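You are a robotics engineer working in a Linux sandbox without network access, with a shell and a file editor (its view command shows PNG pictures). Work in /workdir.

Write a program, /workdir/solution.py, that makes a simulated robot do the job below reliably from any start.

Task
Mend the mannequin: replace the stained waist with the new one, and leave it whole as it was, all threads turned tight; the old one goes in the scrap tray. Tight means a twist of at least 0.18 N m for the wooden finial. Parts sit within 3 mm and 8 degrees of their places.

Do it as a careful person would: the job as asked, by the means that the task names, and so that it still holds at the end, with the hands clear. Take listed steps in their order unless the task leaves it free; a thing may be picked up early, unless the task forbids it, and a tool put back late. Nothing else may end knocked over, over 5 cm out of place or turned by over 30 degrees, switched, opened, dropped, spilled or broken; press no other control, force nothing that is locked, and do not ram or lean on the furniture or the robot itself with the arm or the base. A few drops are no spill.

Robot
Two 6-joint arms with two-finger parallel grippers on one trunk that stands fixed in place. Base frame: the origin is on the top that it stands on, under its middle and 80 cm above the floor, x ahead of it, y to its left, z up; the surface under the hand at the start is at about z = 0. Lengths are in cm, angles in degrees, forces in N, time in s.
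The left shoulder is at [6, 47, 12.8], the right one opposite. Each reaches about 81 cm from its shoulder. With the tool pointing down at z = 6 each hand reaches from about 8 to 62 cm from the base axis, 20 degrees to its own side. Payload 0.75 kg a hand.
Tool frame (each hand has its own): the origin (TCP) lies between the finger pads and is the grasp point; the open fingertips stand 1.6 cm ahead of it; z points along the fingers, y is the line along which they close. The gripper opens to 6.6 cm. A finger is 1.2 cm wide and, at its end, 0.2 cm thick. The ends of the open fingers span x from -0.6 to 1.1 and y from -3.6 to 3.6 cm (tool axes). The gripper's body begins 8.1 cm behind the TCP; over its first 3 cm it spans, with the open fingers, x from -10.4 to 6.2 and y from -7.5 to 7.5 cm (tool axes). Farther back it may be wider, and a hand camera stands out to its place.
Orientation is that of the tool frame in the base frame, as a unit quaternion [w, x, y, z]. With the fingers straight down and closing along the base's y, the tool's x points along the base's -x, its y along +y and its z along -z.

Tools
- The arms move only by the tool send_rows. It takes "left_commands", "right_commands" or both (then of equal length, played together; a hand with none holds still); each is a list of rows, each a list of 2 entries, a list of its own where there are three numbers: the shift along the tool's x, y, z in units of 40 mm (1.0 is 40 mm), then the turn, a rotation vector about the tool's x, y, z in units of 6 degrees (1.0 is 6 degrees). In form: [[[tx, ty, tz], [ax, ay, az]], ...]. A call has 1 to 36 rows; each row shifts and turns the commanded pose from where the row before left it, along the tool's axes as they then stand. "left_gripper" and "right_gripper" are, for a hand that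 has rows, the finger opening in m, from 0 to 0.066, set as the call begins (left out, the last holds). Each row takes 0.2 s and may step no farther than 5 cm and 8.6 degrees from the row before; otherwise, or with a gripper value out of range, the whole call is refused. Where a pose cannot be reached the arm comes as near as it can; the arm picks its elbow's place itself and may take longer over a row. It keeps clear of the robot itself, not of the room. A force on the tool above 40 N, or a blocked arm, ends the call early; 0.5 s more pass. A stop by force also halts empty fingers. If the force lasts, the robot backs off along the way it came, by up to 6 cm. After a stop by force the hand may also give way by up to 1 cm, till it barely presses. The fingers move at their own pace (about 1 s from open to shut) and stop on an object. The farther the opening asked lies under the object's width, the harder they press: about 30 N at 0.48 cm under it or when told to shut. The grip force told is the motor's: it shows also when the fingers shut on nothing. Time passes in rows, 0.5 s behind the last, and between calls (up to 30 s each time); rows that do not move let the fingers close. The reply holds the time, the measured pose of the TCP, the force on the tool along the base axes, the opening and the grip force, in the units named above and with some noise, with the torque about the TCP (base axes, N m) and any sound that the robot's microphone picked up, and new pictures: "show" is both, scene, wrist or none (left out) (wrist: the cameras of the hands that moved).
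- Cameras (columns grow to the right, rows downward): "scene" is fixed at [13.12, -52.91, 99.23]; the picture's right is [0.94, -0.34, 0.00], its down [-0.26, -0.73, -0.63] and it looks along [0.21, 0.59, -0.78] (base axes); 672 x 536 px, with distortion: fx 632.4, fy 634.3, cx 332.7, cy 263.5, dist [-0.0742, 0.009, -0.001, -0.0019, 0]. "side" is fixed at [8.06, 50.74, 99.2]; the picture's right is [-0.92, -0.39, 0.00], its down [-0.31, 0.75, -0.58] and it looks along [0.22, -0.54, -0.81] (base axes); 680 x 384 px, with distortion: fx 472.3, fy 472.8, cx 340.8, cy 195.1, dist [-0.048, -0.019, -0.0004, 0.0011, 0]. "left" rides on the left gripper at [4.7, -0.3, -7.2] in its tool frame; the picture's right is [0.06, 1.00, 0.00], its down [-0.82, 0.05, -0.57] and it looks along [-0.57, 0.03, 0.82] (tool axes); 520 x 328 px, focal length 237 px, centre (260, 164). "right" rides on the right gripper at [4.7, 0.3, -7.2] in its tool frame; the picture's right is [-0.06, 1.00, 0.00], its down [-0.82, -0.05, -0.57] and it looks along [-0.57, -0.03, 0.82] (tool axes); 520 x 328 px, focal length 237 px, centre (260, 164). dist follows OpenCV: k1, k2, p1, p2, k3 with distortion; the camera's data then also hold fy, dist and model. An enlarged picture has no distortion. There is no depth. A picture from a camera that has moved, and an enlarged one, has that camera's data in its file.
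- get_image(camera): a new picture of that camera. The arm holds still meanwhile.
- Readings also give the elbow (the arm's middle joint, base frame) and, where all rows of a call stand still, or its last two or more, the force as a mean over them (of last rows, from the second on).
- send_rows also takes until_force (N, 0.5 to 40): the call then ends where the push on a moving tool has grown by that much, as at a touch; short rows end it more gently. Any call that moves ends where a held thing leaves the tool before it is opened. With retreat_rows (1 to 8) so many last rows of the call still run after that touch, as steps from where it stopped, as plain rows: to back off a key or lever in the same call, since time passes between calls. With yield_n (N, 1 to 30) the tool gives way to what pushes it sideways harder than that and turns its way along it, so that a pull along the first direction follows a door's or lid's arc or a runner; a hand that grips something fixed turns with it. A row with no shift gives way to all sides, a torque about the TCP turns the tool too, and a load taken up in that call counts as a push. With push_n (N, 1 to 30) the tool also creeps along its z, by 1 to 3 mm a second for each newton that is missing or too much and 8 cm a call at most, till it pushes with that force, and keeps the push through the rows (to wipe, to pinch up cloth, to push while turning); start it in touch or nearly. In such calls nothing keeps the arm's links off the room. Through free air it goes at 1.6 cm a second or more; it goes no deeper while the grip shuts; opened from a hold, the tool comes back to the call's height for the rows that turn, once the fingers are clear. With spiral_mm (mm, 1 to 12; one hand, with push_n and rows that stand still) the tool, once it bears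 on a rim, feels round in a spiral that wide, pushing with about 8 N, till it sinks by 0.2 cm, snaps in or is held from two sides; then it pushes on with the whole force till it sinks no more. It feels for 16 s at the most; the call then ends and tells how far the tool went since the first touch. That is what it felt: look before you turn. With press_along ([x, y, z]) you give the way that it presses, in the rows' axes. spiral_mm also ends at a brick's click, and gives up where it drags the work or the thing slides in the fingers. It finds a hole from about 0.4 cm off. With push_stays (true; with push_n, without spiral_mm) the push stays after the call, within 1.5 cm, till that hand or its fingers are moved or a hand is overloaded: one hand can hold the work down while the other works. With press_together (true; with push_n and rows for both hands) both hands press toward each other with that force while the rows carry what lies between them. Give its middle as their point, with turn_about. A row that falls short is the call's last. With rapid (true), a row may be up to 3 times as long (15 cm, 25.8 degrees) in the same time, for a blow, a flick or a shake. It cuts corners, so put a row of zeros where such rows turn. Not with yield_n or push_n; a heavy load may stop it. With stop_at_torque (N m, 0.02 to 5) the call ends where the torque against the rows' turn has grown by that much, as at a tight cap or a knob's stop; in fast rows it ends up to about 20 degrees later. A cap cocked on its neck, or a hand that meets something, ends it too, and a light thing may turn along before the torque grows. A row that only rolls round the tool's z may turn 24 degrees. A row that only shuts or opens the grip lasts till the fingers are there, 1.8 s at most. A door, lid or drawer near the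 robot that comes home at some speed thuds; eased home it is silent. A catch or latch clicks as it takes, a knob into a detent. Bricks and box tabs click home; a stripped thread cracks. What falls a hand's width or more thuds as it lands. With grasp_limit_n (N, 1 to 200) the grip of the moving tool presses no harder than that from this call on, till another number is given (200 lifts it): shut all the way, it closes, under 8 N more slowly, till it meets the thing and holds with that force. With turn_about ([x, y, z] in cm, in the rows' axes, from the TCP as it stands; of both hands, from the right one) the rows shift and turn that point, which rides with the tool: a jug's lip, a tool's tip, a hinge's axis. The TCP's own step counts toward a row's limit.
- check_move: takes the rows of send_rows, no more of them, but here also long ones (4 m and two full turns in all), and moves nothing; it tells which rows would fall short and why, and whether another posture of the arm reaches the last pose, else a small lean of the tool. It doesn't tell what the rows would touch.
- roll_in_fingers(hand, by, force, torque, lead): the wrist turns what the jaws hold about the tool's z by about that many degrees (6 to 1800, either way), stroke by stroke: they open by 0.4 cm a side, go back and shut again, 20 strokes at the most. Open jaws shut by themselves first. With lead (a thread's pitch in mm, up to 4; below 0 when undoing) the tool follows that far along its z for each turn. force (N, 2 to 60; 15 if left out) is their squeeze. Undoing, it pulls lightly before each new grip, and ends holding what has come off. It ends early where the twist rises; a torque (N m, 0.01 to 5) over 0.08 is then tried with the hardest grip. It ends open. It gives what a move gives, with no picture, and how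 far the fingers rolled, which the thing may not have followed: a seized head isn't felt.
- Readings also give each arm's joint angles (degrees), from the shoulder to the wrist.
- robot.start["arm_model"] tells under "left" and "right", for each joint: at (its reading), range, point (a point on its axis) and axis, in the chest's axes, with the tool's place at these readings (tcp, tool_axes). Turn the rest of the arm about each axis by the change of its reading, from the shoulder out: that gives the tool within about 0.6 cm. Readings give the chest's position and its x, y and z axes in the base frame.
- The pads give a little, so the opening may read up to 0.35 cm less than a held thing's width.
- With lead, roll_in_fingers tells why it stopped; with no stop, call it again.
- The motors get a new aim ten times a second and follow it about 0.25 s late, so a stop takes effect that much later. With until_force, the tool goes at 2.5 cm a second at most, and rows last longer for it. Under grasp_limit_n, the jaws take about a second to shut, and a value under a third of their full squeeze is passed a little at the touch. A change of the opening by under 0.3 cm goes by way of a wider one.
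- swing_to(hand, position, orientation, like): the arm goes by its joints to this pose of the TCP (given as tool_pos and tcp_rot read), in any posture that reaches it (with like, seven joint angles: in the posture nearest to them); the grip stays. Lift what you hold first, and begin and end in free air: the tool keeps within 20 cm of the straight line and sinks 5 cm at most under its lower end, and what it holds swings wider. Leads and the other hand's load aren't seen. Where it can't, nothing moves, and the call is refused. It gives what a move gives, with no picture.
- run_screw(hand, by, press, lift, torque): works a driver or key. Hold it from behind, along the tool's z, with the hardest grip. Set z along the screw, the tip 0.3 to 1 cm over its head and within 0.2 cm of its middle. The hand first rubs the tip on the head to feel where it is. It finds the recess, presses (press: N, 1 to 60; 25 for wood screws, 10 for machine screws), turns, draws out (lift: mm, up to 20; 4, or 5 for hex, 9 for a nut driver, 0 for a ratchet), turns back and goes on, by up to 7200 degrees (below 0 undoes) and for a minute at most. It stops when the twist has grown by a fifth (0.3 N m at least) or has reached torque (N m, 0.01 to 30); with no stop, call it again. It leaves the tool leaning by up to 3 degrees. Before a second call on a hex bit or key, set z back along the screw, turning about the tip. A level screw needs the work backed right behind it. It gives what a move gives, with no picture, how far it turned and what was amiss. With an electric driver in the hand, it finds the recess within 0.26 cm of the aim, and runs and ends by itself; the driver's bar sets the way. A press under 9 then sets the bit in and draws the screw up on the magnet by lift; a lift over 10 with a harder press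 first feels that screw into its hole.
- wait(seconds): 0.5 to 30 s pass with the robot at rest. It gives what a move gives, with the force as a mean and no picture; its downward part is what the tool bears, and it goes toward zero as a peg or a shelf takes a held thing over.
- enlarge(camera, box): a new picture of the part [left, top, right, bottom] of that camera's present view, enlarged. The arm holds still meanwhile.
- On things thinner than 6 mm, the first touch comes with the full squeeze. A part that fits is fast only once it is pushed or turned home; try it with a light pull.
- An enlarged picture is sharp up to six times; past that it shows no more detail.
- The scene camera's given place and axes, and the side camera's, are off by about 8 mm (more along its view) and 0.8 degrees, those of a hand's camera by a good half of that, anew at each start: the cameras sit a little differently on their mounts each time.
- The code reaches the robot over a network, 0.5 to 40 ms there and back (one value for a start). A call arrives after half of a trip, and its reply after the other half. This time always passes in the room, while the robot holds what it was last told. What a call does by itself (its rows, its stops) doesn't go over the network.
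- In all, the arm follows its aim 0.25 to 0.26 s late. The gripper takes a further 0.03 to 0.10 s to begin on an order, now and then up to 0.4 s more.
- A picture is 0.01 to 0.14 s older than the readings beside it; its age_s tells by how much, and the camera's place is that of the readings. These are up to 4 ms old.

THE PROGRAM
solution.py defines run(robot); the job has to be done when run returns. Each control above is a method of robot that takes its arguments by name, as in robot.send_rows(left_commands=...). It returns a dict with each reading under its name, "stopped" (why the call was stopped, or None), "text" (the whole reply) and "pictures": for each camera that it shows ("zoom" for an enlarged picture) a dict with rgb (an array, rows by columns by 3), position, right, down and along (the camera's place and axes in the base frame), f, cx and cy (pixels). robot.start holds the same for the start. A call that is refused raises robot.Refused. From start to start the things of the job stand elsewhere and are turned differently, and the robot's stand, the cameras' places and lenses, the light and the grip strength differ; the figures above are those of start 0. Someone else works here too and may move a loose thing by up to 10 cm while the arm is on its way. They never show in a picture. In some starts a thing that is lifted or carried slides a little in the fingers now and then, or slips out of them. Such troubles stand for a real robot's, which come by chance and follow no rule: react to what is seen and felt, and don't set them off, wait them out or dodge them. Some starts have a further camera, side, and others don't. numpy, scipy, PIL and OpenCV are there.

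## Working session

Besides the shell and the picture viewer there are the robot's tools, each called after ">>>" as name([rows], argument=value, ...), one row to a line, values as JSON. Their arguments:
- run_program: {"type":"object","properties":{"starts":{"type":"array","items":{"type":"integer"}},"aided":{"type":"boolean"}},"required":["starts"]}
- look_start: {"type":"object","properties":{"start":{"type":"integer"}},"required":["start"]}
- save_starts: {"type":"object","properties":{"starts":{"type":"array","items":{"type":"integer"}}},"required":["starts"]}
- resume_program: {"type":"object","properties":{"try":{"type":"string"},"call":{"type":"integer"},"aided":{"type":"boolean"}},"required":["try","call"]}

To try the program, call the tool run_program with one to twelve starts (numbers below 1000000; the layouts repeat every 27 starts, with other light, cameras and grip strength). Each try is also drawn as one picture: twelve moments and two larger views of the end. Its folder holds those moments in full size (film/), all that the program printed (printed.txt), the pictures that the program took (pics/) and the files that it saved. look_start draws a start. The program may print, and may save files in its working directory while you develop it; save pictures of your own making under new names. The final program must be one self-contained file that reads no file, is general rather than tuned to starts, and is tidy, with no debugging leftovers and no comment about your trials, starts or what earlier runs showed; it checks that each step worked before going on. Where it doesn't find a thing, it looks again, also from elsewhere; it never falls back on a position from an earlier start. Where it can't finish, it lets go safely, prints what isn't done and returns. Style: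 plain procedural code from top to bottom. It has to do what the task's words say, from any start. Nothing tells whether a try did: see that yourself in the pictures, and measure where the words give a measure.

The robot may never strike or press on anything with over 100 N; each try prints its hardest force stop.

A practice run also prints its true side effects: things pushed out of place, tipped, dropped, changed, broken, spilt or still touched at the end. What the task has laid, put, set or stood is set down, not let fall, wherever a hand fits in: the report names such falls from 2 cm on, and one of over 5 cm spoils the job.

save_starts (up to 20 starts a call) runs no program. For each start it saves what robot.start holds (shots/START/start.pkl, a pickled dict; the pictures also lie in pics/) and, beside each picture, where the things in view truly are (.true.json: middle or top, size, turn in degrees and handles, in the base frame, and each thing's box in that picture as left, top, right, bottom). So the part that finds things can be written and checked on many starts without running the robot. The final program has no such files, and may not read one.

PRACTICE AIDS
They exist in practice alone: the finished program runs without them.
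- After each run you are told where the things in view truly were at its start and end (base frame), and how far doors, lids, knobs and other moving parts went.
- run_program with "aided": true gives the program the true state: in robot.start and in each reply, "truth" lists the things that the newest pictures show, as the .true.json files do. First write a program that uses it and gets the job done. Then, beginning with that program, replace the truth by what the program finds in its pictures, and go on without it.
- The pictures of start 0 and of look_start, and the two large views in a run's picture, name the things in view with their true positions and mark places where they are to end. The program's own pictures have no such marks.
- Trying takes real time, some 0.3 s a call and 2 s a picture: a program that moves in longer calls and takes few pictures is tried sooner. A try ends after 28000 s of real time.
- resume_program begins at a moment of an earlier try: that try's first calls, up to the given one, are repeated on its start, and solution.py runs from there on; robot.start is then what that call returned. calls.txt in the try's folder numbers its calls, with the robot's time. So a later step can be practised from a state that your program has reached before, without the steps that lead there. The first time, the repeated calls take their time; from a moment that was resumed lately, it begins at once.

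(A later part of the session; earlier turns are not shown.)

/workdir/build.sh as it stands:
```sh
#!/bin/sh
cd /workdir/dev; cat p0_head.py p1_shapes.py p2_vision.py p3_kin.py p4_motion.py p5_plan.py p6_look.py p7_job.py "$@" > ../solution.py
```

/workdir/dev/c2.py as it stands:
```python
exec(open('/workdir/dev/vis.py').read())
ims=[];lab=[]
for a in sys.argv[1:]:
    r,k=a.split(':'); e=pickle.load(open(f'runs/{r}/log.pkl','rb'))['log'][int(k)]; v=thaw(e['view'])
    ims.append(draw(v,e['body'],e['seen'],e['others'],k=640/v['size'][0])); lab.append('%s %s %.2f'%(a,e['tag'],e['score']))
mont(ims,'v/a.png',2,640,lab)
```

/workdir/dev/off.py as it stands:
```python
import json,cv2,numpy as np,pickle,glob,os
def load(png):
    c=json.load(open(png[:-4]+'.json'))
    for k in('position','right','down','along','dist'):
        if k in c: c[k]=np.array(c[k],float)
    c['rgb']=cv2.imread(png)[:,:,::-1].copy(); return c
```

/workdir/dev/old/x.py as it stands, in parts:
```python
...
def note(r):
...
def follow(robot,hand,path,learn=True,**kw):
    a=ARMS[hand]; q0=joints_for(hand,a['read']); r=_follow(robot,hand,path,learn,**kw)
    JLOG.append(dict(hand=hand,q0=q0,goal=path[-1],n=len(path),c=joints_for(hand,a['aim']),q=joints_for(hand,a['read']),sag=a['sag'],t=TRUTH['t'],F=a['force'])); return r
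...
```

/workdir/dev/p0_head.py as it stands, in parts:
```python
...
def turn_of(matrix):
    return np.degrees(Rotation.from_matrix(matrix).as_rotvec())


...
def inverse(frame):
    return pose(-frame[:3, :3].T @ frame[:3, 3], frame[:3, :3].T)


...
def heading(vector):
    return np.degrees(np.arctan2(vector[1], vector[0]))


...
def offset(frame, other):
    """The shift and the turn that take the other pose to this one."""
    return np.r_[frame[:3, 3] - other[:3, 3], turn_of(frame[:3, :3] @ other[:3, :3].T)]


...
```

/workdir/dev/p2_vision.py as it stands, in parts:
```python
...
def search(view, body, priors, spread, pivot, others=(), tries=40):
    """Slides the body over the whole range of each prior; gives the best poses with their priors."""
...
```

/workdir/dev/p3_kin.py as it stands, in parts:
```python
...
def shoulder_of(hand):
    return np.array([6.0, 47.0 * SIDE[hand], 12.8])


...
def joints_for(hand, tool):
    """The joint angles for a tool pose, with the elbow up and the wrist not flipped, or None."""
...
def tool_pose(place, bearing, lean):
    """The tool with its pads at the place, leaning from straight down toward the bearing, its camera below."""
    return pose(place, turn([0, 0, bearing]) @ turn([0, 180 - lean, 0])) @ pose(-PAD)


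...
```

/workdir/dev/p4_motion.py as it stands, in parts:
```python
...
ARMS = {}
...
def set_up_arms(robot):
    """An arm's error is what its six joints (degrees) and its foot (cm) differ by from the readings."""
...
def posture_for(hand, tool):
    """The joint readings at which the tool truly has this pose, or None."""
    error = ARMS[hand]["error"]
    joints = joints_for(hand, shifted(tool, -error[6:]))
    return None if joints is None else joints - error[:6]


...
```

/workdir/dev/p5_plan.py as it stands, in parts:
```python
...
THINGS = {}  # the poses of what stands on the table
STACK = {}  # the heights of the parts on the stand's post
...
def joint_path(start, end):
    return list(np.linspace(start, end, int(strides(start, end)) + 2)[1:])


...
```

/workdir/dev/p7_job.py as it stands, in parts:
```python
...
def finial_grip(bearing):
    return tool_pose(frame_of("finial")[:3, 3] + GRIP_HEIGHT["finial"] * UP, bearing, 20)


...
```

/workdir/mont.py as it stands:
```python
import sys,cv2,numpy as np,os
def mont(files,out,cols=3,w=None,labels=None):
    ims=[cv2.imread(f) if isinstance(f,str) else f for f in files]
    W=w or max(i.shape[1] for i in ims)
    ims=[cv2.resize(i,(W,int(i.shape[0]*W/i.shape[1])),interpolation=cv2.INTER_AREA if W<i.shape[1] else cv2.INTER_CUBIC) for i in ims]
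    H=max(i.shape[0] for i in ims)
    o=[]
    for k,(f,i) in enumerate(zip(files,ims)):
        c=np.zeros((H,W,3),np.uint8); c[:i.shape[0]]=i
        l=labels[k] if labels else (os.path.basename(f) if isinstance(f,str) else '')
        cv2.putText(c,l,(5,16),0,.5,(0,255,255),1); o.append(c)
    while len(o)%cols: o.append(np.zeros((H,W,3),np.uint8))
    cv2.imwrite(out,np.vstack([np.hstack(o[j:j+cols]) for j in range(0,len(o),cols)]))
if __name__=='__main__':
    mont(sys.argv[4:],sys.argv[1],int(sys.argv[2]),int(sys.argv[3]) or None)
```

View /workdir/v/a.png

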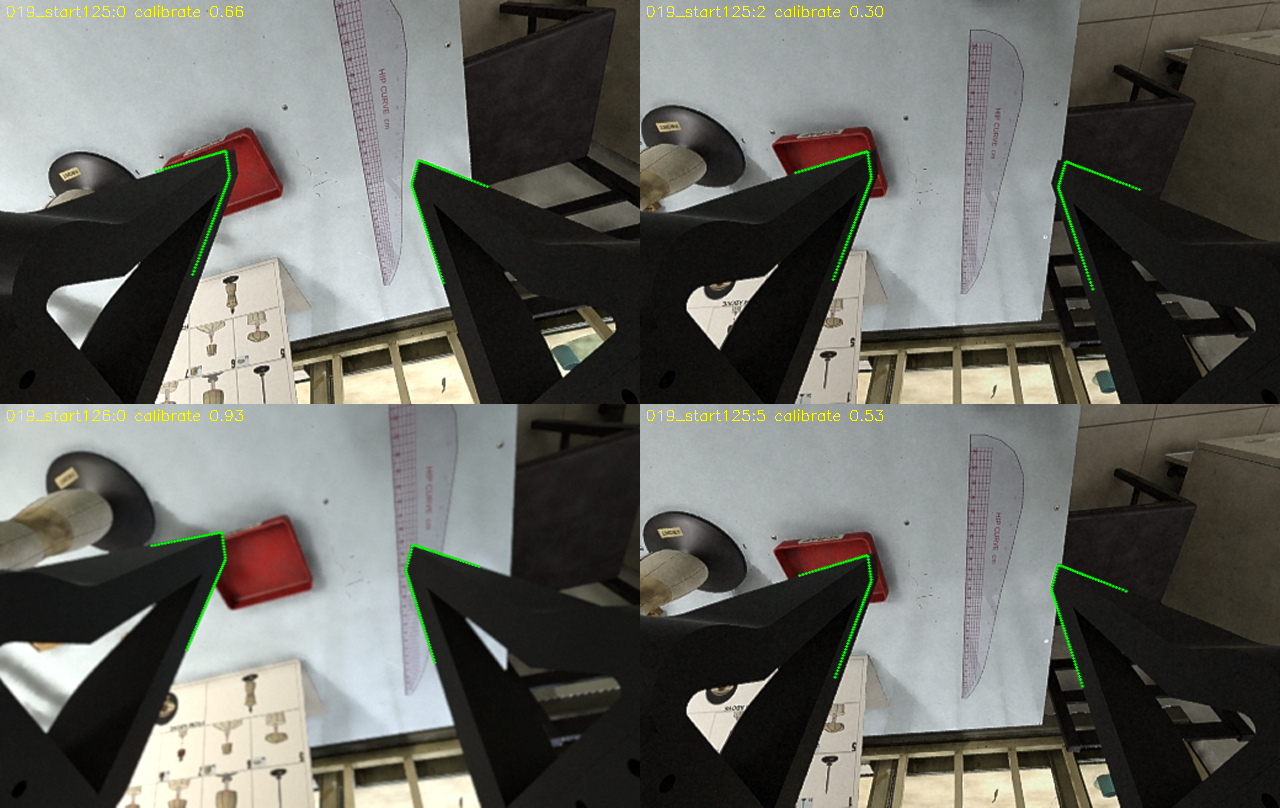

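```bash
cd /workdir; grep calibrate runs/018_start115/log.txt runs/018_start120/log.txt | cut -c1-130; echo; sed -n '/^\[2[0-9] /,/^\[5[0-9] /p' runs/019_start124/log.txt | cut -c1-200 | head -24; echo ...; grep -n -B12 -A3 "422 t809. SETBACK" runs/019_start124/log.txt | cut -c1-200; echo; grep -B22 -A2 "630 t1109. SETBACK" runs/019_start122/log.txt | cut -c1-200;  grep -B6 -A6 "667 t1193.    STOPPED" runs/019_start122/log.txt | cut -c1-200
```

```text
runs/018_start115/log.txt:[3 t3]    #0 calibrate left stand 0.65 [ 0.29 -0.12 -0.46] [ 0.2 -0.1 -0.4] 0.2s stand [32.0, 1.0, 13.0]
runs/018_start115/log.txt:[5 t5]    #1 calibrate left stand 0.94 [ 0.46  0.04 -0.99] [-0.1 -0.   0. ] 0.2s stand [32.0, 1.0, 13.0]
runs/018_start115/log.txt:[8 t9]    #2 calibrate right stand 0.96 [-0.99  0.08  0.33] [-0.  -0.  -0.1] 0.2s stand [32.0, 1.0, 13.0
runs/018_start120/log.txt:[3 t3]    #0 calibrate left stand 0.60 [ 0.09 -0.03  0.12] [-0.   0.   0.1] 0.1s stand [29.7, 0.3, 13.0]
runs/018_start120/log.txt:[5 t5]    #1 calibrate left stand 0.96 [ 0.5   0.23 -0.84] [-0.2 -0.1  0.2] 0.2s stand [29.7, 0.3, 13.0]
runs/018_start120/log.txt:[8 t9]    #2 calibrate right stand 0.94 [ 0.64  0.56 -0.43] [ 0.  -0.  -0.3] 0.2s stand [29.7, 0.3, 13.0

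[21 t39]    #7 look_at_stand right stand 0.64 [ 0.81  0.09 -0.77] [-4.4 -4.4  0. ] 0.7s stand [29.3, -4.2, 13.0] y-93.0 t0
[23 t44]    #8 look_at_stand right stand 0.65 [-0.51 -0.35 -0.04] [1.  0.1 0.1] 0.8s stand [29.3, -4.2, 13.0] y-93.0 t0
[23 t44] acquaint right -> [-1.76 -0.37 -0.14  6.14  1.28 -0.81  0.23 -0.42  0.03]
[26 t51] find_on_post tray -> False
[28 t51]    #9 spot scene tray 0.76 [-0.12  0.17 -0.18] [-0.6  0.2 -0.7] 0.6s tray(old) [36.0, 18.0, 1.5] y-90.0 t0
[28 t51] find tray -> (array([35.77, 18.28,  0.  ]), 89, 'tray(old) [36.0, 18.0, 1.5] y-90.0 t0')
[28 t51] find_on_post new waist -> False
[30 t51]    #10 spot scene new waist 0.80 [ 0.49 -0.31 -0.16] [-0.1 -0.2  6.6] 0.9s new waist [21.9, -19.3, 2.0] y-68.0 t0
[30 t51]    #11 spot scene new waist 0.25 [0.19 0.48 0.06] [ 1.1 -0.6  1.9] 0.8s new waist [21.9, -19.3, 2.0] y-68.0 t0
[30 t51]    #12 spot scene new waist 0.22 [ 0.24  0.46 -0.13] [-0.8  3.3  1.4] 0.9s new waist [21.9, -19.3, 2.0] y-68.0 t0
[30 t51]    #13 spot scene new waist 0.39 [ 0.33  0.02 -0.09] [-0.3  0.1  6.6] 0.9s new waist [21.9, -19.3, 2.0] y-68.0 t0
[30 t51] faced_by_tape new waist -> None
[32 t63]    #14 find_front right new waist 0.83 [ 0.31 -0.01 -0.11] [ 0.1 -0.6  0.4] 0.2s new waist [21.9, -19.3, 2.0] y-68.0 t0
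[32 t63] faced_by_tape new waist -> None
[32 t63] SETBACK the front of the new waist cannot be told from its back ['survey', 'take_stock', 'find', 'find_front']
[39 t80]    #15 calibrate left stand 0.96 [ 0.01  0.   -0.  ] [ 0.1 -0.  -0. ] 0.1s stand [29.3, -4.2, 13.0] y-93.0 t0
[42 t84]    #16 calibrate right stand 0.96 [ 0.01 -0.    0.  ] [ 0.  -0.  -0.1] 0.1s stand [29.3, -4.2, 13.0] y-93.0 t0
[46 t91]    #17 spot scene stand 0.73 [-0.14 -0.01 -0.  ] [-0.   0.  -3.4] 2.1s stand [29.3, -4.2, 13.0] y-93.0 t0
[46 t91] faced_by_tape stand -> -93
[46 t91] find stand -> (array([28.86, -4.01,  0.  ]), -93, 'stand [29.3, -4.2, 13.0] y-93.0 t0')
[48 t100]    #18 look_at_stand left stand 0.70 [ 0.01 -0.07 -0.  ] [-0.  -0.2  0.2] 0.7s stand [29.3, -4.2, 13.0] y-93.0 t0
[50 t105]    #19 look_at_stand left stand 0.68 [0.03 0.05 0.04] [-0.5  0.3 -0.2] 0.7s stand [29.3, -4.2, 13.0] y-93.0 t0
...
353-[409 t790]       glide lower z5.1 [-0.06 -0.03  0.01] 0.3 F [ 0.8 -0.4  2.1] g 4.67
354-[410 t792]       glide lower z4.4 [-0.11 -0.04  0.02] 0.2 F [-4.5 -2.8  2.2] g 4.67
355-[411 t793]       glide lower z4.0 [-0.   -0.02  0.02] 0.4 F [-4.9 -3.   3.7] g 4.67
356-[412 t795]       glide lower z3.6 [0.12 0.   0.05] 0.5 F [2.2 0.3 2.3] g 4.67
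357-[413 t796]       glide lower z3.2 [ 0.01 -0.02  0.08] 0.2 F [ 1.7 -0.6  5.6] g 4.67
358-[414 t797]       glide lower z2.8 [0.01 0.06 0.41] 0.8 F [ 0.9 -2.2 13.1] g 4.67
359-[415 t798] lower right -> (np.float64(-0.09), True)
360-[417 t801]       glide draw_back z4.5 [-0.23  0.09 -0.03] 0.4 F [-0.9  0.2 -6.5] g 6.27
361-[419 t803]       glide draw_back z7.4 [-0.05  0.09  0.1 ] 0.4 F [-5.8 -1.9 -0.9] g 6.57
362-[420 t803]    #79 look_at right new waist 0.71 [-0.09  0.02  0.06] [-0.3  0.1 -0.3] 0.2s new waist [22.3, -22.1, 2.0] y150.0 t0
363-[422 t809]    #80 find_front right new waist 0.72 [ 0.22 -0.15 -0.08] [-0.4 -0.5  0.5] 0.2s new waist [22.3, -22.1, 2.0] y150.0 t0
364-[422 t809] faced_by_tape new waist -> None
365:[422 t809] SETBACK the front of the new waist cannot be told from its back ['put_on', 'find_front']
366-[428 t819]    #81 spot scene stand 0.79 [ 0.77 -0.94  0.07] [-0.1 -0.  -3.6] 1.2s stand [29.3, -4.3, 13.0] y-93.0 t0
367-[428 t819] faced_by_tape stand -> -94
368-[428 t819] find stand -> (array([28.82, -4.02,  0.  ]), -94, 'stand [29.3, -4.3, 13.0] y-93.0 t0')

[608 t1037] grasp right finial -> 2.77
[609 t1046]       sweep -127 t6 -0.06 Tz 0.08 F [ -4.7 -10.2  -4.5] g 2.79 rise 0.42 [0.1  0.11 0.88]
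[610 t1047] stroke right -> (False, 10, -130)
[612 t1053]       glide take_hold z27.6 [0.07 0.09 0.66] 1.2 F [-0.7 -0.8  1.2] g 4.6
[613 t1055] grasp right finial -> 2.83
[614 t1063]       sweep -128 t6 -0.00 Tz 0.1 F [ -7.  -17.4  -4.4] g 2.77 rise 0.38 [0.02 0.11 0.75]
[615 t1064] stroke right -> (False, 10, -130)
[616 t1064]    #121 look_at_stand right stand 0.63 [ 0.16  0.07 -0.04] [-0.4  0.   0.1] 0.6s stand [32.0, -4.0, 13.0] y-90.0 t0
[616 t1064]    #122 measure_height right finial 0.85 [ 0.    0.02 -0.02] [ 0.  -0.1  0. ] 0.2s finial [32.0, -4.0, 27.0] y176.0 t0
[616 t1064] measure_height right finial -> (np.float64(0.61), 'finial [32.0, -4.0, 27.0] y176.0 t0 | stand [32.0, -4.0, 13.0] y-90.0 t0')
[618 t1071]       glide take_hold z27.6 [0.26 0.34 0.69] 1.7 F [11.2 14.9  8.8] g 4.58
[619 t1074] grasp right finial -> 2.77
[620 t1083]       sweep -127 t6 -0.04 Tz 0.1 F [ -7.2 -18.8 -12. ] g 2.79 rise 0.46 [0.21 0.05 0.97]
[621 t1084] stroke right -> (False, 10, -130)
[623 t1090]       glide take_hold z27.6 [0.2  0.26 0.68] 1.8 F [6.5 8.9 6.6] g 4.6
[624 t1092] grasp right finial -> 2.81
[625 t1098]       sweep -127 t6 -0.16 Tz 0.2 F [ -9.3 -20.1 -11.5] g 2.77 rise 0.51 [0.06 0.09 0.98]
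[626 t1099] stroke right -> (False, 10, -130)
[627 t1099]    #123 look_at_stand right stand 0.64 [ 0.04  0.02 -0.04] [-0.2  0.1  0. ] 0.6s stand [32.0, -4.0, 13.0] y-90.0 t0
[627 t1099]    #124 measure_height right finial 0.86 [ 0.01  0.02 -0.07] [ 0.1 -0.1  0. ] 0.2s finial [32.0, -4.0, 27.0] y-78.0 t0
[627 t1099] measure_height right finial -> (np.float64(0.53), 'finial [32.0, -4.0, 27.0] y-78.0 t0 | stand [32.0, -4.0, 13.0] y-90.0 t0')
[629 t1107]       glide take_hold z27.5 [0.11 0.15 0.93] 1.7 F [-3.6 -5.3 -3.8] g 4.58
[630 t1109] SETBACK the fingers did not close on the finial ['put_on', 'screw_on', '<genexpr>', 'stroke', 'take_hold', 'grasp']
[636 t1120]    #125 spot scene stand 0.55 [ 0.74 -0.73  0.09] [0.1 0.  4.4] 2.3s stand [32.0, -4.0, 13.0] y-90.0 t0
[636 t1120] faced_by_tape stand -> -86
[659 t1169] measure_height right finial -> (np.float64(0.47), 'finial [32.0, -4.0, 27.0] y-85.0 t0 | stand [32.0, -4.0, 13.0] y-90.0 t0')
[661 t1174]       glide take_hold z27.4 [0.32 0.3  0.34] 0.8 F [5.9 7.2 1.8] g 6.59
[662 t1178] grasp right finial -> 2.79
[663 t1183]       sweep -127 t6 -0.11 Tz 0.18 F [ -7.7 -18.4 -11.9] g 2.79 rise 0.34 [0.13 0.09 0.75]
[664 t1184] stroke right -> (False, 10, -130)
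[666 t1190]       glide take_hold z27.4 [0.18 0.28 1.03] 2.1 F [ 9.  12.   8.3] g 4.6
[667 t1193]    STOPPED stopped in row 1 (right hand): the held thing left the tool; the commanded pose is now the measured one []
[667 t1193] grasp right finial -> 1.55
[668 t1198]       sweep -124 t6 -0.03 Tz 0.06 F [ 1.3 -1.2 -3.9] g 1.39 rise 1.24 [ 0.07 -0.05  1.77]
[669 t1200] stroke right -> (False, 10, -130)
[670 t1200]    #138 look_at_stand right stand 0.60 [ 0.16  0.03 -0.22] [-0.1  0.2 -0.7] 0.7s stand [32.0, -4.0, 13.0] y-90.0 t0
[670 t1200]    #139 measure_height right finial 0.85 [ 0.02  0.02 -0.04] [ 0.  -0.1  0. ] 0.1s finial [32.0, -4.0, 26.9] y51.0 t0
[670 t1200] measure_height right finial -> (np.float64(0.43), 'finial [32.0, -4.0, 26.9] y51.0 t0 | stand [32.0, -4.0, 13.0] y-90.0 t0')
```

```bash
cd /workdir; for d in runs/01[89]_*; do python3 - $d <<'E'
import sys,re,numpy as np
L=open(sys.argv[1]+'/log.txt').read().split('\n'); e=[];F=[];S=[];n=0;hand=''
for l in L:
    m=re.search(r'glide take_hold z\S+ \[(.*?)\]',l)
    if m: e.append(np.array(m[1].split(),float))
    m=re.search(r'sweep .* F \[(.*?)\] g (\S+) rise (\S+) \[(.*?)\]',l)
    if m: F.append(np.array(m[1].split(),float)); S.append(np.array(m[4].split(),float)[2]); n+=1
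    m=re.search(r'stroke (\w+)',l)
    if m: hand=m[1]
if n: print(sys.argv[1][5:],hand,n,'glides',len(e),'z err',np.round(np.percentile([x[2] for x in e],[0,50,100]),2) if e else '','xy',round(max([np.hypot(*x[:2]) for x in e],default=0),2),'|F| med/max',np.round(np.percentile(np.linalg.norm(F,axis=1),[50,100])),'end z',np.round(np.percentile(S,[0,50,100]),2))
E
done; sed -n '/STEP put_on finial/,$p' runs/019_start122/log.txt | grep -E "take_hold|sweep|glide settle|glide approach" | head -14 | cut -c1-170;  sed -n '/STEP take_off finial/,$p' runs/019_start122/log.txt | grep -E "take_hold|sweep|glide settle|glide approach" | head -14 | cut -c1-170
```

```text
018_start107 left 44 glides 3 z err [-0.09 -0.01  0.04] xy 0.11 |F| med/max [12. 15.] end z [-0.2  -0.03  0.25]
018_start108 right 39 glides 3 z err [-0.12 -0.03  0.02] xy 0.33 |F| med/max [14. 18.] end z [-0.41 -0.12  0.19]
018_start109 right 40 glides 4 z err [-0.04  0.01  0.13] xy 0.14 |F| med/max [ 7. 12.] end z [-0.23  0.    0.42]
018_start112 left 39 glides 5 z err [-0.1  -0.05  0.32] xy 0.23 |F| med/max [ 8. 13.] end z [-0.31 -0.02  0.36]
018_start113 left 49 glides 13 z err [-0.27  0.08  0.41] xy 0.59 |F| med/max [14. 19.] end z [-0.7  -0.21  1.06]
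018_start114 right 39 glides 4 z err [0.02 0.08 0.11] xy 0.28 |F| med/max [11. 18.] end z [-0.39 -0.09  0.36]
018_start115 left 21 glides 1 z err [-0.29 -0.29 -0.29] xy 0.07 |F| med/max [16. 18.] end z [-0.19 -0.04  0.26]
018_start116 right 39 glides 6 z err [-0.2   0.06  0.19] xy 0.16 |F| med/max [12. 19.] end z [-0.27 -0.04  0.26]
018_start117 right 40 glides 5 z err [-0.08  0.    0.32] xy 0.13 |F| med/max [10. 14.] end z [-0.33 -0.02  0.3 ]
018_start118 left 39 glides 5 z err [-0.2   0.12  0.2 ] xy 0.3 |F| med/max [11. 14.] end z [-0.25 -0.02  0.23]
018_start119 left 40 glides 4 z err [0.05 0.11 0.18] xy 0.13 |F| med/max [ 9. 13.] end z [-0.4  -0.05  0.18]
018_start120 left 39 glides 6 z err [-0.28 -0.02  0.12] xy 0.2 |F| med/max [14. 19.] end z [-0.68 -0.09  0.17]
019_start113 left 42 glides 8 z err [-0.21  0.02  0.48] xy 0.16 |F| med/max [13. 18.] end z [-0.65 -0.1   0.27]
019_start115 left 44 glides 4 z err [-0.04  0.16  0.41] xy 0.49 |F| med/max [15. 19.] end z [-0.55 -0.14  0.35]
019_start119 left 42 glides 2 z err [-0.06 -0.04 -0.03] xy 0.18 |F| med/max [10. 13.] end z [-0.41 -0.06  0.21]
019_start121 left 39 glides 3 z err [-0.13 -0.07  0.06] xy 0.17 |F| med/max [ 8. 12.] end z [-0.23 -0.05  0.08]
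019_start122 right 40 glides 11 z err [-0.14  0.51  1.03] xy 0.5 |F| med/max [14. 25.] end z [-0.3  -0.    1.77]
019_start123 right 40 glides 3 z err [-0.04  0.01  0.15] xy 0.2 |F| med/max [11. 16.] end z [-0.28 -0.06  0.27]
019_start124 right 41 glides 3 z err [-0.03 -0.03  0.53] xy 0.26 |F| med/max [13. 17.] end z [-0.45 -0.05  0.2 ]
019_start126 left 38 glides 2 z err [0.   0.08 0.15] xy 0.28 |F| med/max [ 9. 14.] end z [-0.22 -0.04  0.16]
019_start127 right 39 glides 4 z err [-0.12 -0.08 -0.04] xy 0.31 |F| med/max [ 9. 15.] end z [-0.2   0.03  0.27]
019_start128 right 39 glides 6 z err [-0.12  0.01  0.04] xy 0.23 |F| med/max [14. 18.] end z [-0.39 -0.07  0.2 ]
019_start129 right 39 glides 3 z err [-0.1  -0.09  0.23] xy 0.26 |F| med/max [14. 17.] end z [-0.52 -0.14  0.31]
[556 t957]       glide approach z8.6 [ 0.08 -0.28 -0.09] 0.5 F [ -0.8 -13.6  -2.6] g 6.57
[557 t959]       glide approach z5.3 [0.09 0.08 0.18] 0.3 F [0.4 2.4 3. ] g 6.57
[559 t961]       glide settle z2.1 [0.12 0.01 0.02] 0.4 F [-0.3  2.1  5.6] g 6.57
[599 t1021]       glide approach z34.1 [ 0.24 -0.05  0.  ] 0.5 F [ 9.2 14.3 10.5] g 6.57
[600 t1023]       glide approach z30.9 [ 0.02 -0.08  0.14] 0.3 F [1.3 2.3 5.1] g 6.57
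[602 t1026]       glide settle z27.6 [-0.14 -0.06  0.15] 0.4 F [0.4 1.  3.6] g 6.57
[603 t1027]       glide settle z27.6 [-0.1  -0.09 -0.19] 0.6 F [ -6.3 -11.1  -6.3] g 6.57
[604 t1028]       glide settle z27.6 [ 0.02 -0.01 -0.11] 0.4 F [-0.4  0.5 -1.5] g 6.57
[607 t1033]       glide take_hold z27.6 [0.37 0.33 0.51] 1.3 F [12.5 15.7  9.3] g 6.57
[609 t1046]       sweep -127 t6 -0.06 Tz 0.08 F [ -4.7 -10.2  -4.5] g 2.79 rise 0.42 [0.1  0.11 0.88]
[612 t1053]       glide take_hold z27.6 [0.07 0.09 0.66] 1.2 F [-0.7 -0.8  1.2] g 4.6
[614 t1063]       sweep -128 t6 -0.00 Tz 0.1 F [ -7.  -17.4  -4.4] g 2.77 rise 0.38 [0.02 0.11 0.75]
[618 t1071]       glide take_hold z27.6 [0.26 0.34 0.69] 1.7 F [11.2 14.9  8.8] g 4.58
[620 t1083]       sweep -127 t6 -0.04 Tz 0.1 F [ -7.2 -18.8 -12. ] g 2.79 rise 0.46 [0.21 0.05 0.97]
[33 t62]       glide approach z33.5 [ 0.1   0.08 -0.1 ] 0.3 F [ 7.2 13.7 10.2] g 6.59
[34 t64]       glide approach z30.3 [0.02 0.05 0.06] 0.5 F [ 7.6 12.2  7.2] g 6.59
[36 t66]       glide settle z27.0 [ 0.04 -0.12  0.11] 0.5 F [1.1 1.5 4.2] g 6.59
[37 t68]       glide settle z27.0 [-0.1  -0.11 -0.14] 0.6 F [-5.7 -9.6 -5.9] g 6.59
[38 t69]       glide settle z27.0 [ 0.02  0.06 -0.09] 0.2 F [ 1.4  2.  -0.1] g 6.59
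[42 t77]       sweep 40 t6 0.03 Tz -0.08 F [-4.6 -6.9 -2.5] g 2.67 rise -0.02 [-0.    0.23 -0.05]
[46 t88]       sweep 130 t6 0.07 Tz -0.14 F [-11.6 -13.9  -3.9] g 2.83 rise -0.07 [-0.04  0.04 -0.09]
[50 t102]       sweep 130 t6 0.11 Tz -0.15 F [-6.2 -8.9 -0.4] g 2.73 rise -0.04 [-0.08  0.04 -0.09]
[54 t114]       sweep 131 t6 0.10 Tz -0.15 F [-11.  -12.7  -3.9] g 2.83 rise 0.04 [-0.03 -0.02  0.04]
[58 t128]       sweep 131 t6 0.07 Tz -0.14 F [-10.3 -12.4  -4.1] g 2.71 rise -0.08 [-0.07  0.09 -0.08]
[63 t142]       sweep 130 t6 0.03 Tz -0.09 F [-11.2 -12.7  -4.5] g 2.86 rise 0.07 [-0.01 -0.01  0.06]
[67 t155]       sweep 130 t6 0.09 Tz -0.13 F [-4.6 -5.4 -0.7] g 2.73 rise -0.01 [ 0.   -0.07 -0.09]
[71 t168]       sweep 131 t6 0.10 Tz -0.15 F [-10.9 -14.7  -4.8] g 2.83 rise 0.01 [ 0.06 -0.1  -0.01]
[75 t182]       sweep 130 t6 0.01 Tz -0.07 F [ -9.6 -11.   -4.9] g 2.73 rise 0.03 [-0.04  0.06 -0.04]
```

```bash
cd /workdir; python3 dev/c2.py 019_start124:10 019_start124:14 019_start124:80; cat dev/f1.py
```

```text
# front/back evidence on logged views
exec(open('/workdir/dev/vis.py').read())
import collections
C=collections.Counter()
for d in sorted(glob.glob('runs/01[78]_*')):
    P=pickle.load(open(d+'/log.pkl','rb'))
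    for i,e in enumerate(P['log']):
        n=e['name']
        if e['tag'] in('spot','find_front') and e['score']>.4 and n not in('tray','finial') and n in e['truth']:
            v=thaw(e['view']); THINGS.clear(); STACK.clear()
            solids=lambda name,o=e['others']:list(o); body_of=lambda name,b=e['body']:b
            r=faced_by_tape(v,n,e['seen']); ty=e['truth'][n]['yaw']
            res='none' if r is None else 'ok' if abs(wrap(yaw_of(r)-ty))<30 else 'WRONG'
            eye=carry(inverse(upright(*e['seen'][:3,3],ty)),v['frame'][:3,3]); asp=heading([-eye[1],eye[0]])
            C[e['tag'],res,'front' if abs(asp)<60 else 'back' if abs(asp)>120 else 'side']+=1
            if res=='WRONG' or res=='none' and abs(abs(asp)-90)>30: print(d,i,e['tag'],n,res,round(asp),round(e['score'],2))
for k in sorted(C): print(k,C[k])
```

View /workdir/v/a.png

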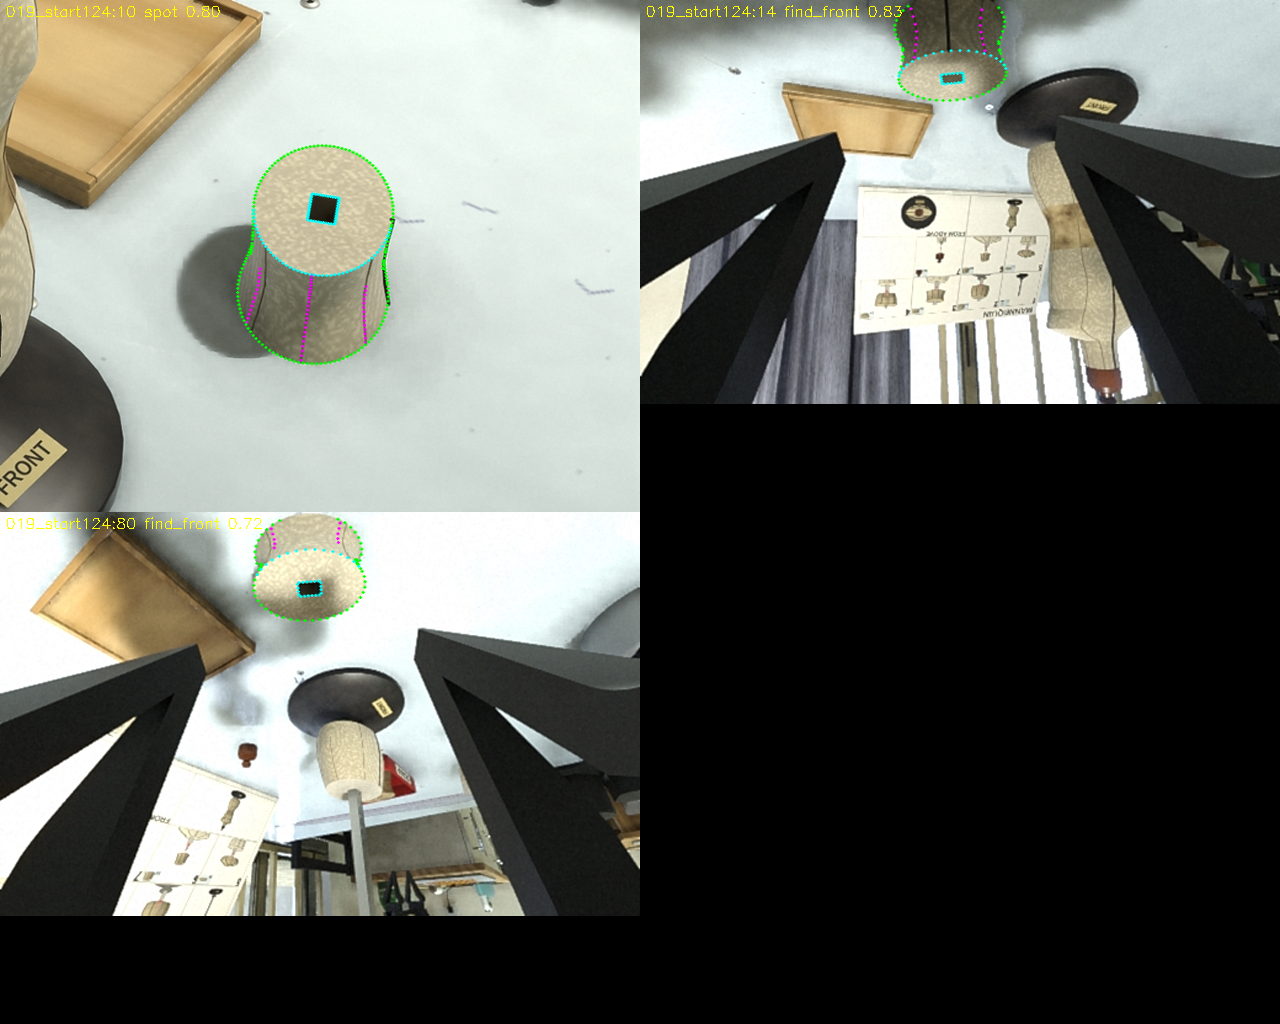

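```bash
cd /workdir; cat > /tmp/q.py <<'E'
exec(open('/workdir/dev/vis.py').read())
exec(compile(open('/workdir/dev/p7_job.py').read(),'p7','exec'))
d=pickle.load(open('runs/019_start122/sb630.pkl','rb')); ARMS.update(d['arms']); THINGS.update(d['things']); STACK.update(d['stack']); STACK['finial']=25.33
A=ARMS['right']; print('sag',A['sag'],'err',A['error'],'joints',A['joints'],'aim',joints_for('right',A['aim']))
m=heading(THINGS['stand'][:3,3]-shoulder_of('right'))
for b in range(-65,66,13): print(b,posture_for('right',finial_grip(m+b)))
for f in sorted(glob.glob('runs/019_start12[1-4]/log.pkl')):
    d=pickle.load(open(f,'rb')); print(f,[a['sag'] for a in d['arms'].values()])
E
python3 /tmp/q.py; sed -n '604,631p' runs/019_start122/calls.txt | cut -c1-150; grep -h -A1 "sits_backward" runs/019_*/log.txt | grep faced | awk '{print $4,($NF=="None")?"None":"ok"}' | sort | uniq -c
```

```text
sag [ 0.56 -2.93  3.    0.28 -3.   -0.06] err [-1.35 -0.16  0.1   5.98 -1.4   0.71  0.34  0.47  0.04] joints [ 53.55  31.42  35.75  13.44 106.04 -66.6 ] aim [ 53.74  28.65  40.73  13.85 102.45 -66.86]
-65 [ 67.45  31.42  37.35 -25.61 105.53  65.52]
-52 [ 66.69  26.58  45.56 -23.06  98.25  54.09]
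-39 [ 65.52  23.05  51.28 -19.81  92.5   41.58]
-26 [ 63.99  20.58  55.18 -15.79  88.22  28.14]
-13 [ 62.19  19.09  57.47 -11.09  85.56  13.96]
0 [60.25 18.59 58.23 -6.   84.64 -0.65]
13 [ 58.3   19.08  57.49  -0.92  85.54 -15.25]
26 [ 56.5   20.56  55.21   3.79  88.2  -29.44]
39 [ 54.97  23.03  51.32   7.82  92.46 -42.89]
52 [ 53.8   26.54  45.62  11.07  98.19 -55.41]
65 [ 53.03  31.37  37.43  13.63 105.47 -66.84]
runs/019_start121/log.pkl [array([-0.49,  0.19, -1.29,  0.45, -0.  ,  0.39]), array([ 0.06, -0.66,  0.01,  0.44, -0.41, -0.1 ])]
runs/019_start122/log.pkl [array([-0.06, -0.58, -0.15, -0.01, -0.19,  0.01]), array([-0.28, -2.  ,  2.1 , -0.68, -0.79,  1.1 ])]
runs/019_start123/log.pkl [array([ 0.1 , -0.31, -0.33, -0.18, -0.24,  0.14]), array([-0.3 , -1.54,  1.06, -1.06, -0.47,  0.79])]
runs/019_start124/log.pkl [array([ 0.1 , -0.97,  0.44, -0.26, -0.48,  0.02]), array([-0.26, -1.66,  1.88, -0.71, -0.78,  1.1 ])]
604 1028.2 s send_rows
605 1028.2 s get_image
606 1032.0 s send_rows
607 1033.3 s send_rows
608 1036.8 s send_rows
609 1045.8 s send_rows
610 1046.9 s send_rows
611 1051.9 s send_rows
612 1053.2 s send_rows
613 1055.2 s send_rows
614 1062.9 s send_rows
615 1063.8 s send_rows
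616 1063.9 s get_image
617 1070.0 s send_rows
618 1071.3 s send_rows
619 1073.7 s send_rows
620 1082.6 s send_rows
621 1083.7 s send_rows
622 1088.7 s send_rows
623 1090.0 s send_rows
624 1092.2 s send_rows
625 1098.3 s send_rows
626 1099.2 s send_rows
627 1099.3 s get_image
628 1105.2 s send_rows
629 1106.7 s send_rows
630 1108.6 s send_rows
631 1112.1 s wait
      1 bust None
     21 bust ok
      7 neck None
     15 neck ok
      5 new None
     19 new ok
     22 shoulder ok
```

```bash
cd /workdir; cat > /tmp/q.py <<'E'
exec(open('/workdir/dev/vis.py').read())
import re
for r in sys.argv[1:]:
  for f in sorted(glob.glob(f'runs/{r}/s[tb]*.pkl'),key=lambda s:int(re.findall(r'(\d+)\.pkl',s)[0])):
    d=pickle.load(open(f,'rb'))
    print(f[5:],*['%s %s %s %s |'%(h[0],A['read'][:3,3].round(),offset(A['aim'],A['read']).round(1),(joints_for(h,A['aim'])-A['joints']).round(1)) for h,A in d['arms'].items() if h=='right'])
E
python3 /tmp/q.py 019_start122 019_start123 | cut -c1-200; grep -n "STOPPED\|reach" runs/019_start122/log.txt | head -5 | cut -c1-200
```

```text
019_start122/st0.pkl r [ 30. -47.  32.] [0. 0. 0. 0. 0. 0.] [0. 0. 0. 0. 0. 0.] |
019_start122/st30.pkl r [ 46. -58.  15.] [-0.3 -0.2 -0.3 -0.4  0.3 -0.3] [-0.1 -0.2  0.9 -0.4 -0.5  0.3] |
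019_start122/st158.pkl r [18.  6. 10.] [-0.6  0.5  2.1  2.9  0.3 -0.2] [ 0.5 -1.8 -0.8  0.4  0.   0.7] |
019_start122/st192.pkl r [48. -8.  6.] [-0.4  0.   1.4  0.8 -0.9 -0.1] [ 0.2 -2.3  1.4  0.4 -0.4 -0.1] |
019_start122/st225.pkl r [ 44. -18.   9.] [-0.7  0.1  0.6  1.1 -0.5 -0.1] [ 0.9 -1.4  1.1 -0.5  0.3  1.6] |
019_start122/st261.pkl r [ 13. -18.  10.] [-0.9  0.4  0.5  1.5  0.6 -0. ] [ 1.2 -0.6 -1.1  0.9  0.6  0.6] |
019_start122/st304.pkl r [ 47. -58.  15.] [-0.5 -0.   0.  -0.3 -0.4 -0.1] [-0.1 -1.3  1.9 -0.2 -1.1  0.2] |
019_start122/st398.pkl r [ 46. -58.  15.] [-0.4 -0.2 -0.  -0.5 -0.4 -0.1] [-0.3 -1.   1.5 -0.4 -1.  -0. ] |
019_start122/st454.pkl r [ 46. -58.  15.] [-0.4 -0.2 -0.1 -0.5 -0.4 -0.4] [-0.2 -1.   1.7 -0.4 -1.2  0.4] |
019_start122/st503.pkl r [ 47. -58.  15.] [-0.7 -0.2 -0.2 -0.6 -0.3 -0.3] [-0.2 -1.4  2.3 -0.5 -1.4  0.4] |
019_start122/st551.pkl r [ 47. -58.  15.] [-0.6 -0.2 -0.2 -0.3 -0.2 -0.5] [-0.3 -1.2  2.  -0.2 -1.1  0.3] |
019_start122/sb630.pkl r [32. -4. 28.] [-0.4  0.   0.   1.5 -0.3 -0.2] [ 0.2 -2.8  5.   0.4 -3.6 -0.3] |
019_start122/st746.pkl r [32. -7. 34.] [ 0.1  0.  -0.2  0.2 -0.  -1.4] [ 0.  -0.3  1.  -0.3 -0.9  1.3] |
019_start123/st0.pkl r [ 30. -47.  32.] [0. 0. 0. 0. 0. 0.] [0. 0. 0. 0. 0. 0.] |
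019_start123/st32.pkl r [33. -9. 17.] [-0.2  0.1  1.   1.8 -0.3  0.3] [-0.  -1.3  0.1  0.7 -0.6 -0.3] |
019_start123/st173.pkl r [ 24. -19.   9.] [ 0.1  0.1  0.7  1.4 -0.8 -0.3] [-0.2 -1.4  0.2  0.5 -0.3 -0.2] |
019_start123/st208.pkl r [ 46. -58.  15.] [-0.2 -0.3  0.2 -0.5 -0.4 -0.4] [-0.3 -0.5  0.4 -0.4 -0.4  0.2] |
019_start123/st240.pkl r [ 28. -35.   9.] [ 0.1 -0.2  0.3  0.3 -1.1  0. ] [-0.4 -1.   0.2 -0.  -0.2 -0.5] |
019_start123/st275.pkl r [ 46. -58.  15.] [-0.2 -0.4  0.1 -0.6 -0.4 -0.4] [-0.3 -0.6  0.6 -0.5 -0.5  0.2] |
019_start123/st320.pkl r [ 46. -58.  14.] [-0.3 -0.3  0.2 -0.5 -0.4 -0.3] [-0.3 -0.7  0.6 -0.4 -0.4 -0. ] |
019_start123/st382.pkl r [ 45. -58.  15.] [-0.1 -0.5  0.1 -0.8 -0.4 -0.5] [-0.5 -0.4  0.4 -0.6 -0.5  0.1] |
019_start123/st437.pkl r [ 46. -58.  15.] [-0.3 -0.4  0.1 -0.5 -0.4 -0.4] [-0.5 -0.7  0.8 -0.4 -0.6 -0. ] |
019_start123/st487.pkl r [ 46. -58.  15.] [-0.1 -0.6  0.1 -0.6 -0.2 -0.5] [-0.6 -0.2  0.1 -0.5 -0.3  0. ] |
019_start123/st534.pkl r [ 46. -58.  15.] [-0.2 -0.4  0.1 -0.6 -0.2 -0.2] [-0.4 -0.5  0.4 -0.5 -0.3 -0.1] |
019_start123/st670.pkl r [21. -4. 35.] [-0.1  0.2 -0.   0.   0.  -0.9] [ 0.4  0.4 -0.5 -0.5  0.1  1.2] |
33:[38 t69] reach_for_finial -> ('right', np.float64(58.82947494686254), 65)
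548:[604 t1028] reach_for_finial -> ('right', np.float64(58.82947494686254), 65)
595:[658 t1169] reach_for_finial -> ('right', np.float64(58.82947494686254), 65)
604:[667 t1193]    STOPPED stopped in row 1 (right hand): the held thing left the tool; the commanded pose is now the measured one []
668:[729 t1403]    STOPPED stopped in row 6 (right hand): the torque grew by the amount asked; the commanded pose is now the measured one []
```

```bash
cd /workdir; cat > dev/e12.py <<'E'

def _run(robot):
    set_up_arms(robot); h='right'; A=ARMS[h]
    def rows(r,n=36):
        R=note(robot.send_rows(right_commands=[r]*n)); return R
    r0=A['read'].copy()
    for k in range(6): R=rows([[0,0,0.004],[0,0,0]])
    print('tz .004 x216 expect 3.46',offset(A['read'],r0)); r0=A['read'].copy()
    for k in range(6): R=rows([[0,0,-0.004],[0,0,0.004]])
    print('back, rz expect 5.2',offset(A['read'],r0)); print(R['text'])
    rows([[0,0,0],[0,0,-0.004*6]])
    C=robot.check_move(right_commands=[[[0,0,1],[0,0,0]],[[-40,0,0],[0,0,0]]]); print(C['text'])
    g=np.random.default_rng(0); home=joints_for(h,A['aim']); s=A['sag'].copy()
    for k in range(14):
        for _ in range(3):
            t=home+g.uniform(-1,1,6)*[25,8,12,40,10,60]+[10,8,0,0,-8,0]
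            follow(robot,h,joint_path(A['joints'],t),learn=False)
        t=home+[5,5,-5,10,-10,10]
        follow(robot,h,joint_path(A['joints'],t),learn=False); follow(robot,h,joint_path(t,home),learn=False)
        print(k,offset(A['aim'],A['read']))
    P=A['aim']; q=Rotation.from_matrix(P[:3,:3]).as_quat(); R=note(robot.swing_to(hand=h,position=P[:3,3].tolist(),orientation=[q[3],*q[:3]]))
    print(R['text']); print(offset(A['aim'],A['read']))
    for k in range(2):
        follow(robot,h,joint_path(A['joints'],t),learn=False); follow(robot,h,joint_path(t,home),learn=False)
        print('after swing',offset(A['aim'],A['read']))
E
./build.sh x.py e12.py
```

```text
(no output)
```

>>> run_program(starts=[122], aided=true)

```text
start 122: the program ran to its end; ended at 101 s after 14 calls; force stops 0; side effects: none; picture: runs/020_start122/film.png
truly, at the start (base frame, cm): mannequin stand middle [32.0, -4.0, 13.0], turned -90.0 degrees; hip section middle [32.0, -4.0, 7.8], turned -90.0 degrees; waist middle [31.3, -15.0, 2.0], turned 0.0 degrees; bust section middle [31.8, -4.0, 17.3], turned -90.0 degrees; shoulder section middle [32.0, -4.0, 21.2], turned -90.0 degrees; neck section middle [32.0, -4.0, 23.7], turned -90.0 degrees; wooden finial middle [32.0, -4.0, 26.5], turned -90.0 degrees; stained waist middle [32.0, -4.0, 12.8], turned -90.0 degrees; scrap tray top [35.3, 17.9, 0.4], turned -91.0 degrees; yellow tailor chalk middle [37.6, -56.2, 0.4], turned -70.0 degrees; curved ruler middle [47.7, 42.6, 0.1], turned -97.0 degrees; green tape measure middle [25.6, -61.0, 0.2], its own corners [[21.7, -54.7, 0.0], [27.1, -51.8, 0.0], [25.3, -52.3, 0.0], [19.9, -55.3, 0.0]], 97% lying open; pattern weight middle [38.0, -68.0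, 2.0], turned -90.0 degrees; spare part board middle [36.2, -24.8, 0.7], turned -92.0 degrees; scrap tray middle [35.3, 17.9, 1.5], turned -91.0 degrees; pattern weight middle [40.0, -76.5, 2.0], turned -90.0 degrees
truly, at the end (base frame, cm): mannequin stand middle [32.0, -4.0, 13.0], turned -90.0 degrees; hip section middle [32.0, -4.0, 7.8], turned -90.0 degrees; waist middle [31.3, -15.0, 2.0], turned 0.0 degrees; bust section middle [31.8, -4.0, 17.3], turned -90.0 degrees; shoulder section middle [32.0, -4.0, 21.2], turned -90.0 degrees; neck section middle [32.0, -4.0, 23.7], turned -90.0 degrees; wooden finial middle [32.0, -4.0, 26.5], turned -90.0 degrees; stained waist middle [32.0, -4.0, 12.8], turned -90.0 degrees; scrap tray top [35.3, 17.9, 0.4], turned -91.0 degrees; yellow tailor chalk middle [37.6, -56.2, 0.4], turned -70.0 degrees; curved ruler middle [47.7, 42.6, 0.1], turned -97.0 degrees; green tape measure middle [25.6, -61.0, 0.2], its own corners [[21.7, -54.7, 0.0], [27.1, -51.8, 0.0], [25.3, -52.3, 0.0], [19.9, -55.3, 0.0]], 97% lying open; spare part board middle [36.2, -24.8, 0.7], turned -92.0 degrees; pattern weight middle [38.0, -68.0, 2.0], turned -90.0 degrees; scrap tray middle [35.3, 17.9, 1.5], turned -91.0 degrees; pattern weight middle [40.0, -76.5, 2.0], turned -90.0 degrees
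tz .004 x216 expect 3.46 [ 0.15 -0.01 -4.32 -0.    0.23 -0.  ]
back, rz expect 5.2 [-0.31  0.01  4.11  0.2  -0.24 -4.13]
t: 92.9
left_tool_pos: [30.09, 47.0, 32.46]
left_tcp_rot: [-0.006, -0.002, 1.0, -0.001]
left_contact_force: [0.0, 0.5, -0.3]
left_ft_torque: [0.01, -0.01, 0.02]
left_grip_width: 6.59
left_gripper_force: 0.0
left_joint angles: [-0.1, -19.0, 0.0, 90.9, 0.1, 108.9, 0.1]
left_elbow: [1.79, 47.0, 43.09]
right_tool_pos: [29.89, -47.0, 32.27]
right_tcp_rot: [-0.006, 0.034, 0.999, 0.0]
right_contact_force: [-4.9, -0.1, -6.4]
right_ft_torque: [-0.05, -0.23, 0.01]
right_grip_width: 6.59
right_gripper_force: 0.0
right_joint angles: [0.0, -19.5, 0.0, 91.7, 0.0, 108.6, 3.8]
right_elbow: [1.61, -47.0, 43.1]
right joints allow a turn about the tool's z of: [170.0, -180.0]
chest position: [-0.02, -0.0, 12.8]
chest axes: [[1.0, 0.0, 0.0], [0.0, 1.0, 0.0], [0.0, 0.0, 1.0]]
                                       ~~~~~~~~~~~~~~^^^^^
           ~~~~~~~~~~~~^^
Refused: -40 is not a number from -37.5 to 37.5

0 | setbacks:
```

```bash
cd /workdir; cat > dev/e12.py <<'E'

def _run(robot):
    set_up_arms(robot); h='right'; A=ARMS[h]
    def rows(r,n=36):
        R=note(robot.send_rows(right_commands=[r]*n)); return R
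    rows([[0,0,0],[0,0,1.25]],6); rows([[0.05,0,0],[0,0,0.1]],4)
    def test(r,n=5):
        r0=A['read'].copy()
        for k in range(n): rows(r)
        D=inverse(r0)@A['read']; print(r,'asked',np.round(np.r_[np.array(r[0])*4,np.array(r[1])*6],4).tolist(),'per row',np.round(np.r_[D[:3,3],turn_of(D[:3,:3])]/n/36,4).tolist())
    test([[0.004,0,0],[0,0,0]]); test([[0.0035,0,0],[0,0,0]]); test([[0,0,0],[0,0,0.006]]); test([[0,0,0],[0,0,0.0024]])
    C=robot.check_move(right_commands=[[[0,0,1],[0,0,0]],[[-20,0,0],[0,0,0]]]); print(C['text'])
    print(A['read'][:3,3])
    P=tool_pose([32,-40,30],10,0); q=Rotation.from_matrix(P[:3,:3]).as_quat(); R=note(robot.swing_to(hand=h,position=P[:3,3].tolist(),orientation=[q[3],*q[:3]]))
    print(R['text'][:330],R['stopped']); print(offset(P,A['read']))
    R=note(robot.swing_to(hand=h,position=P[:3,3].tolist(),orientation=[q[3],*q[:3]])); print(R['t'],offset(P,A['read']))
    rows([[0,0,0],[0,0,0]],3); print(offset(P,A['read']))
    C=robot.check_move(right_commands=[[[0,0,0],[0,0,0]],[[-20,0,0],[0,0,0]]]); print(C['text'],P[:3,3]-80*P[:3,0])
E
./build.sh x.py e12.py
```

```text
(no output)
```

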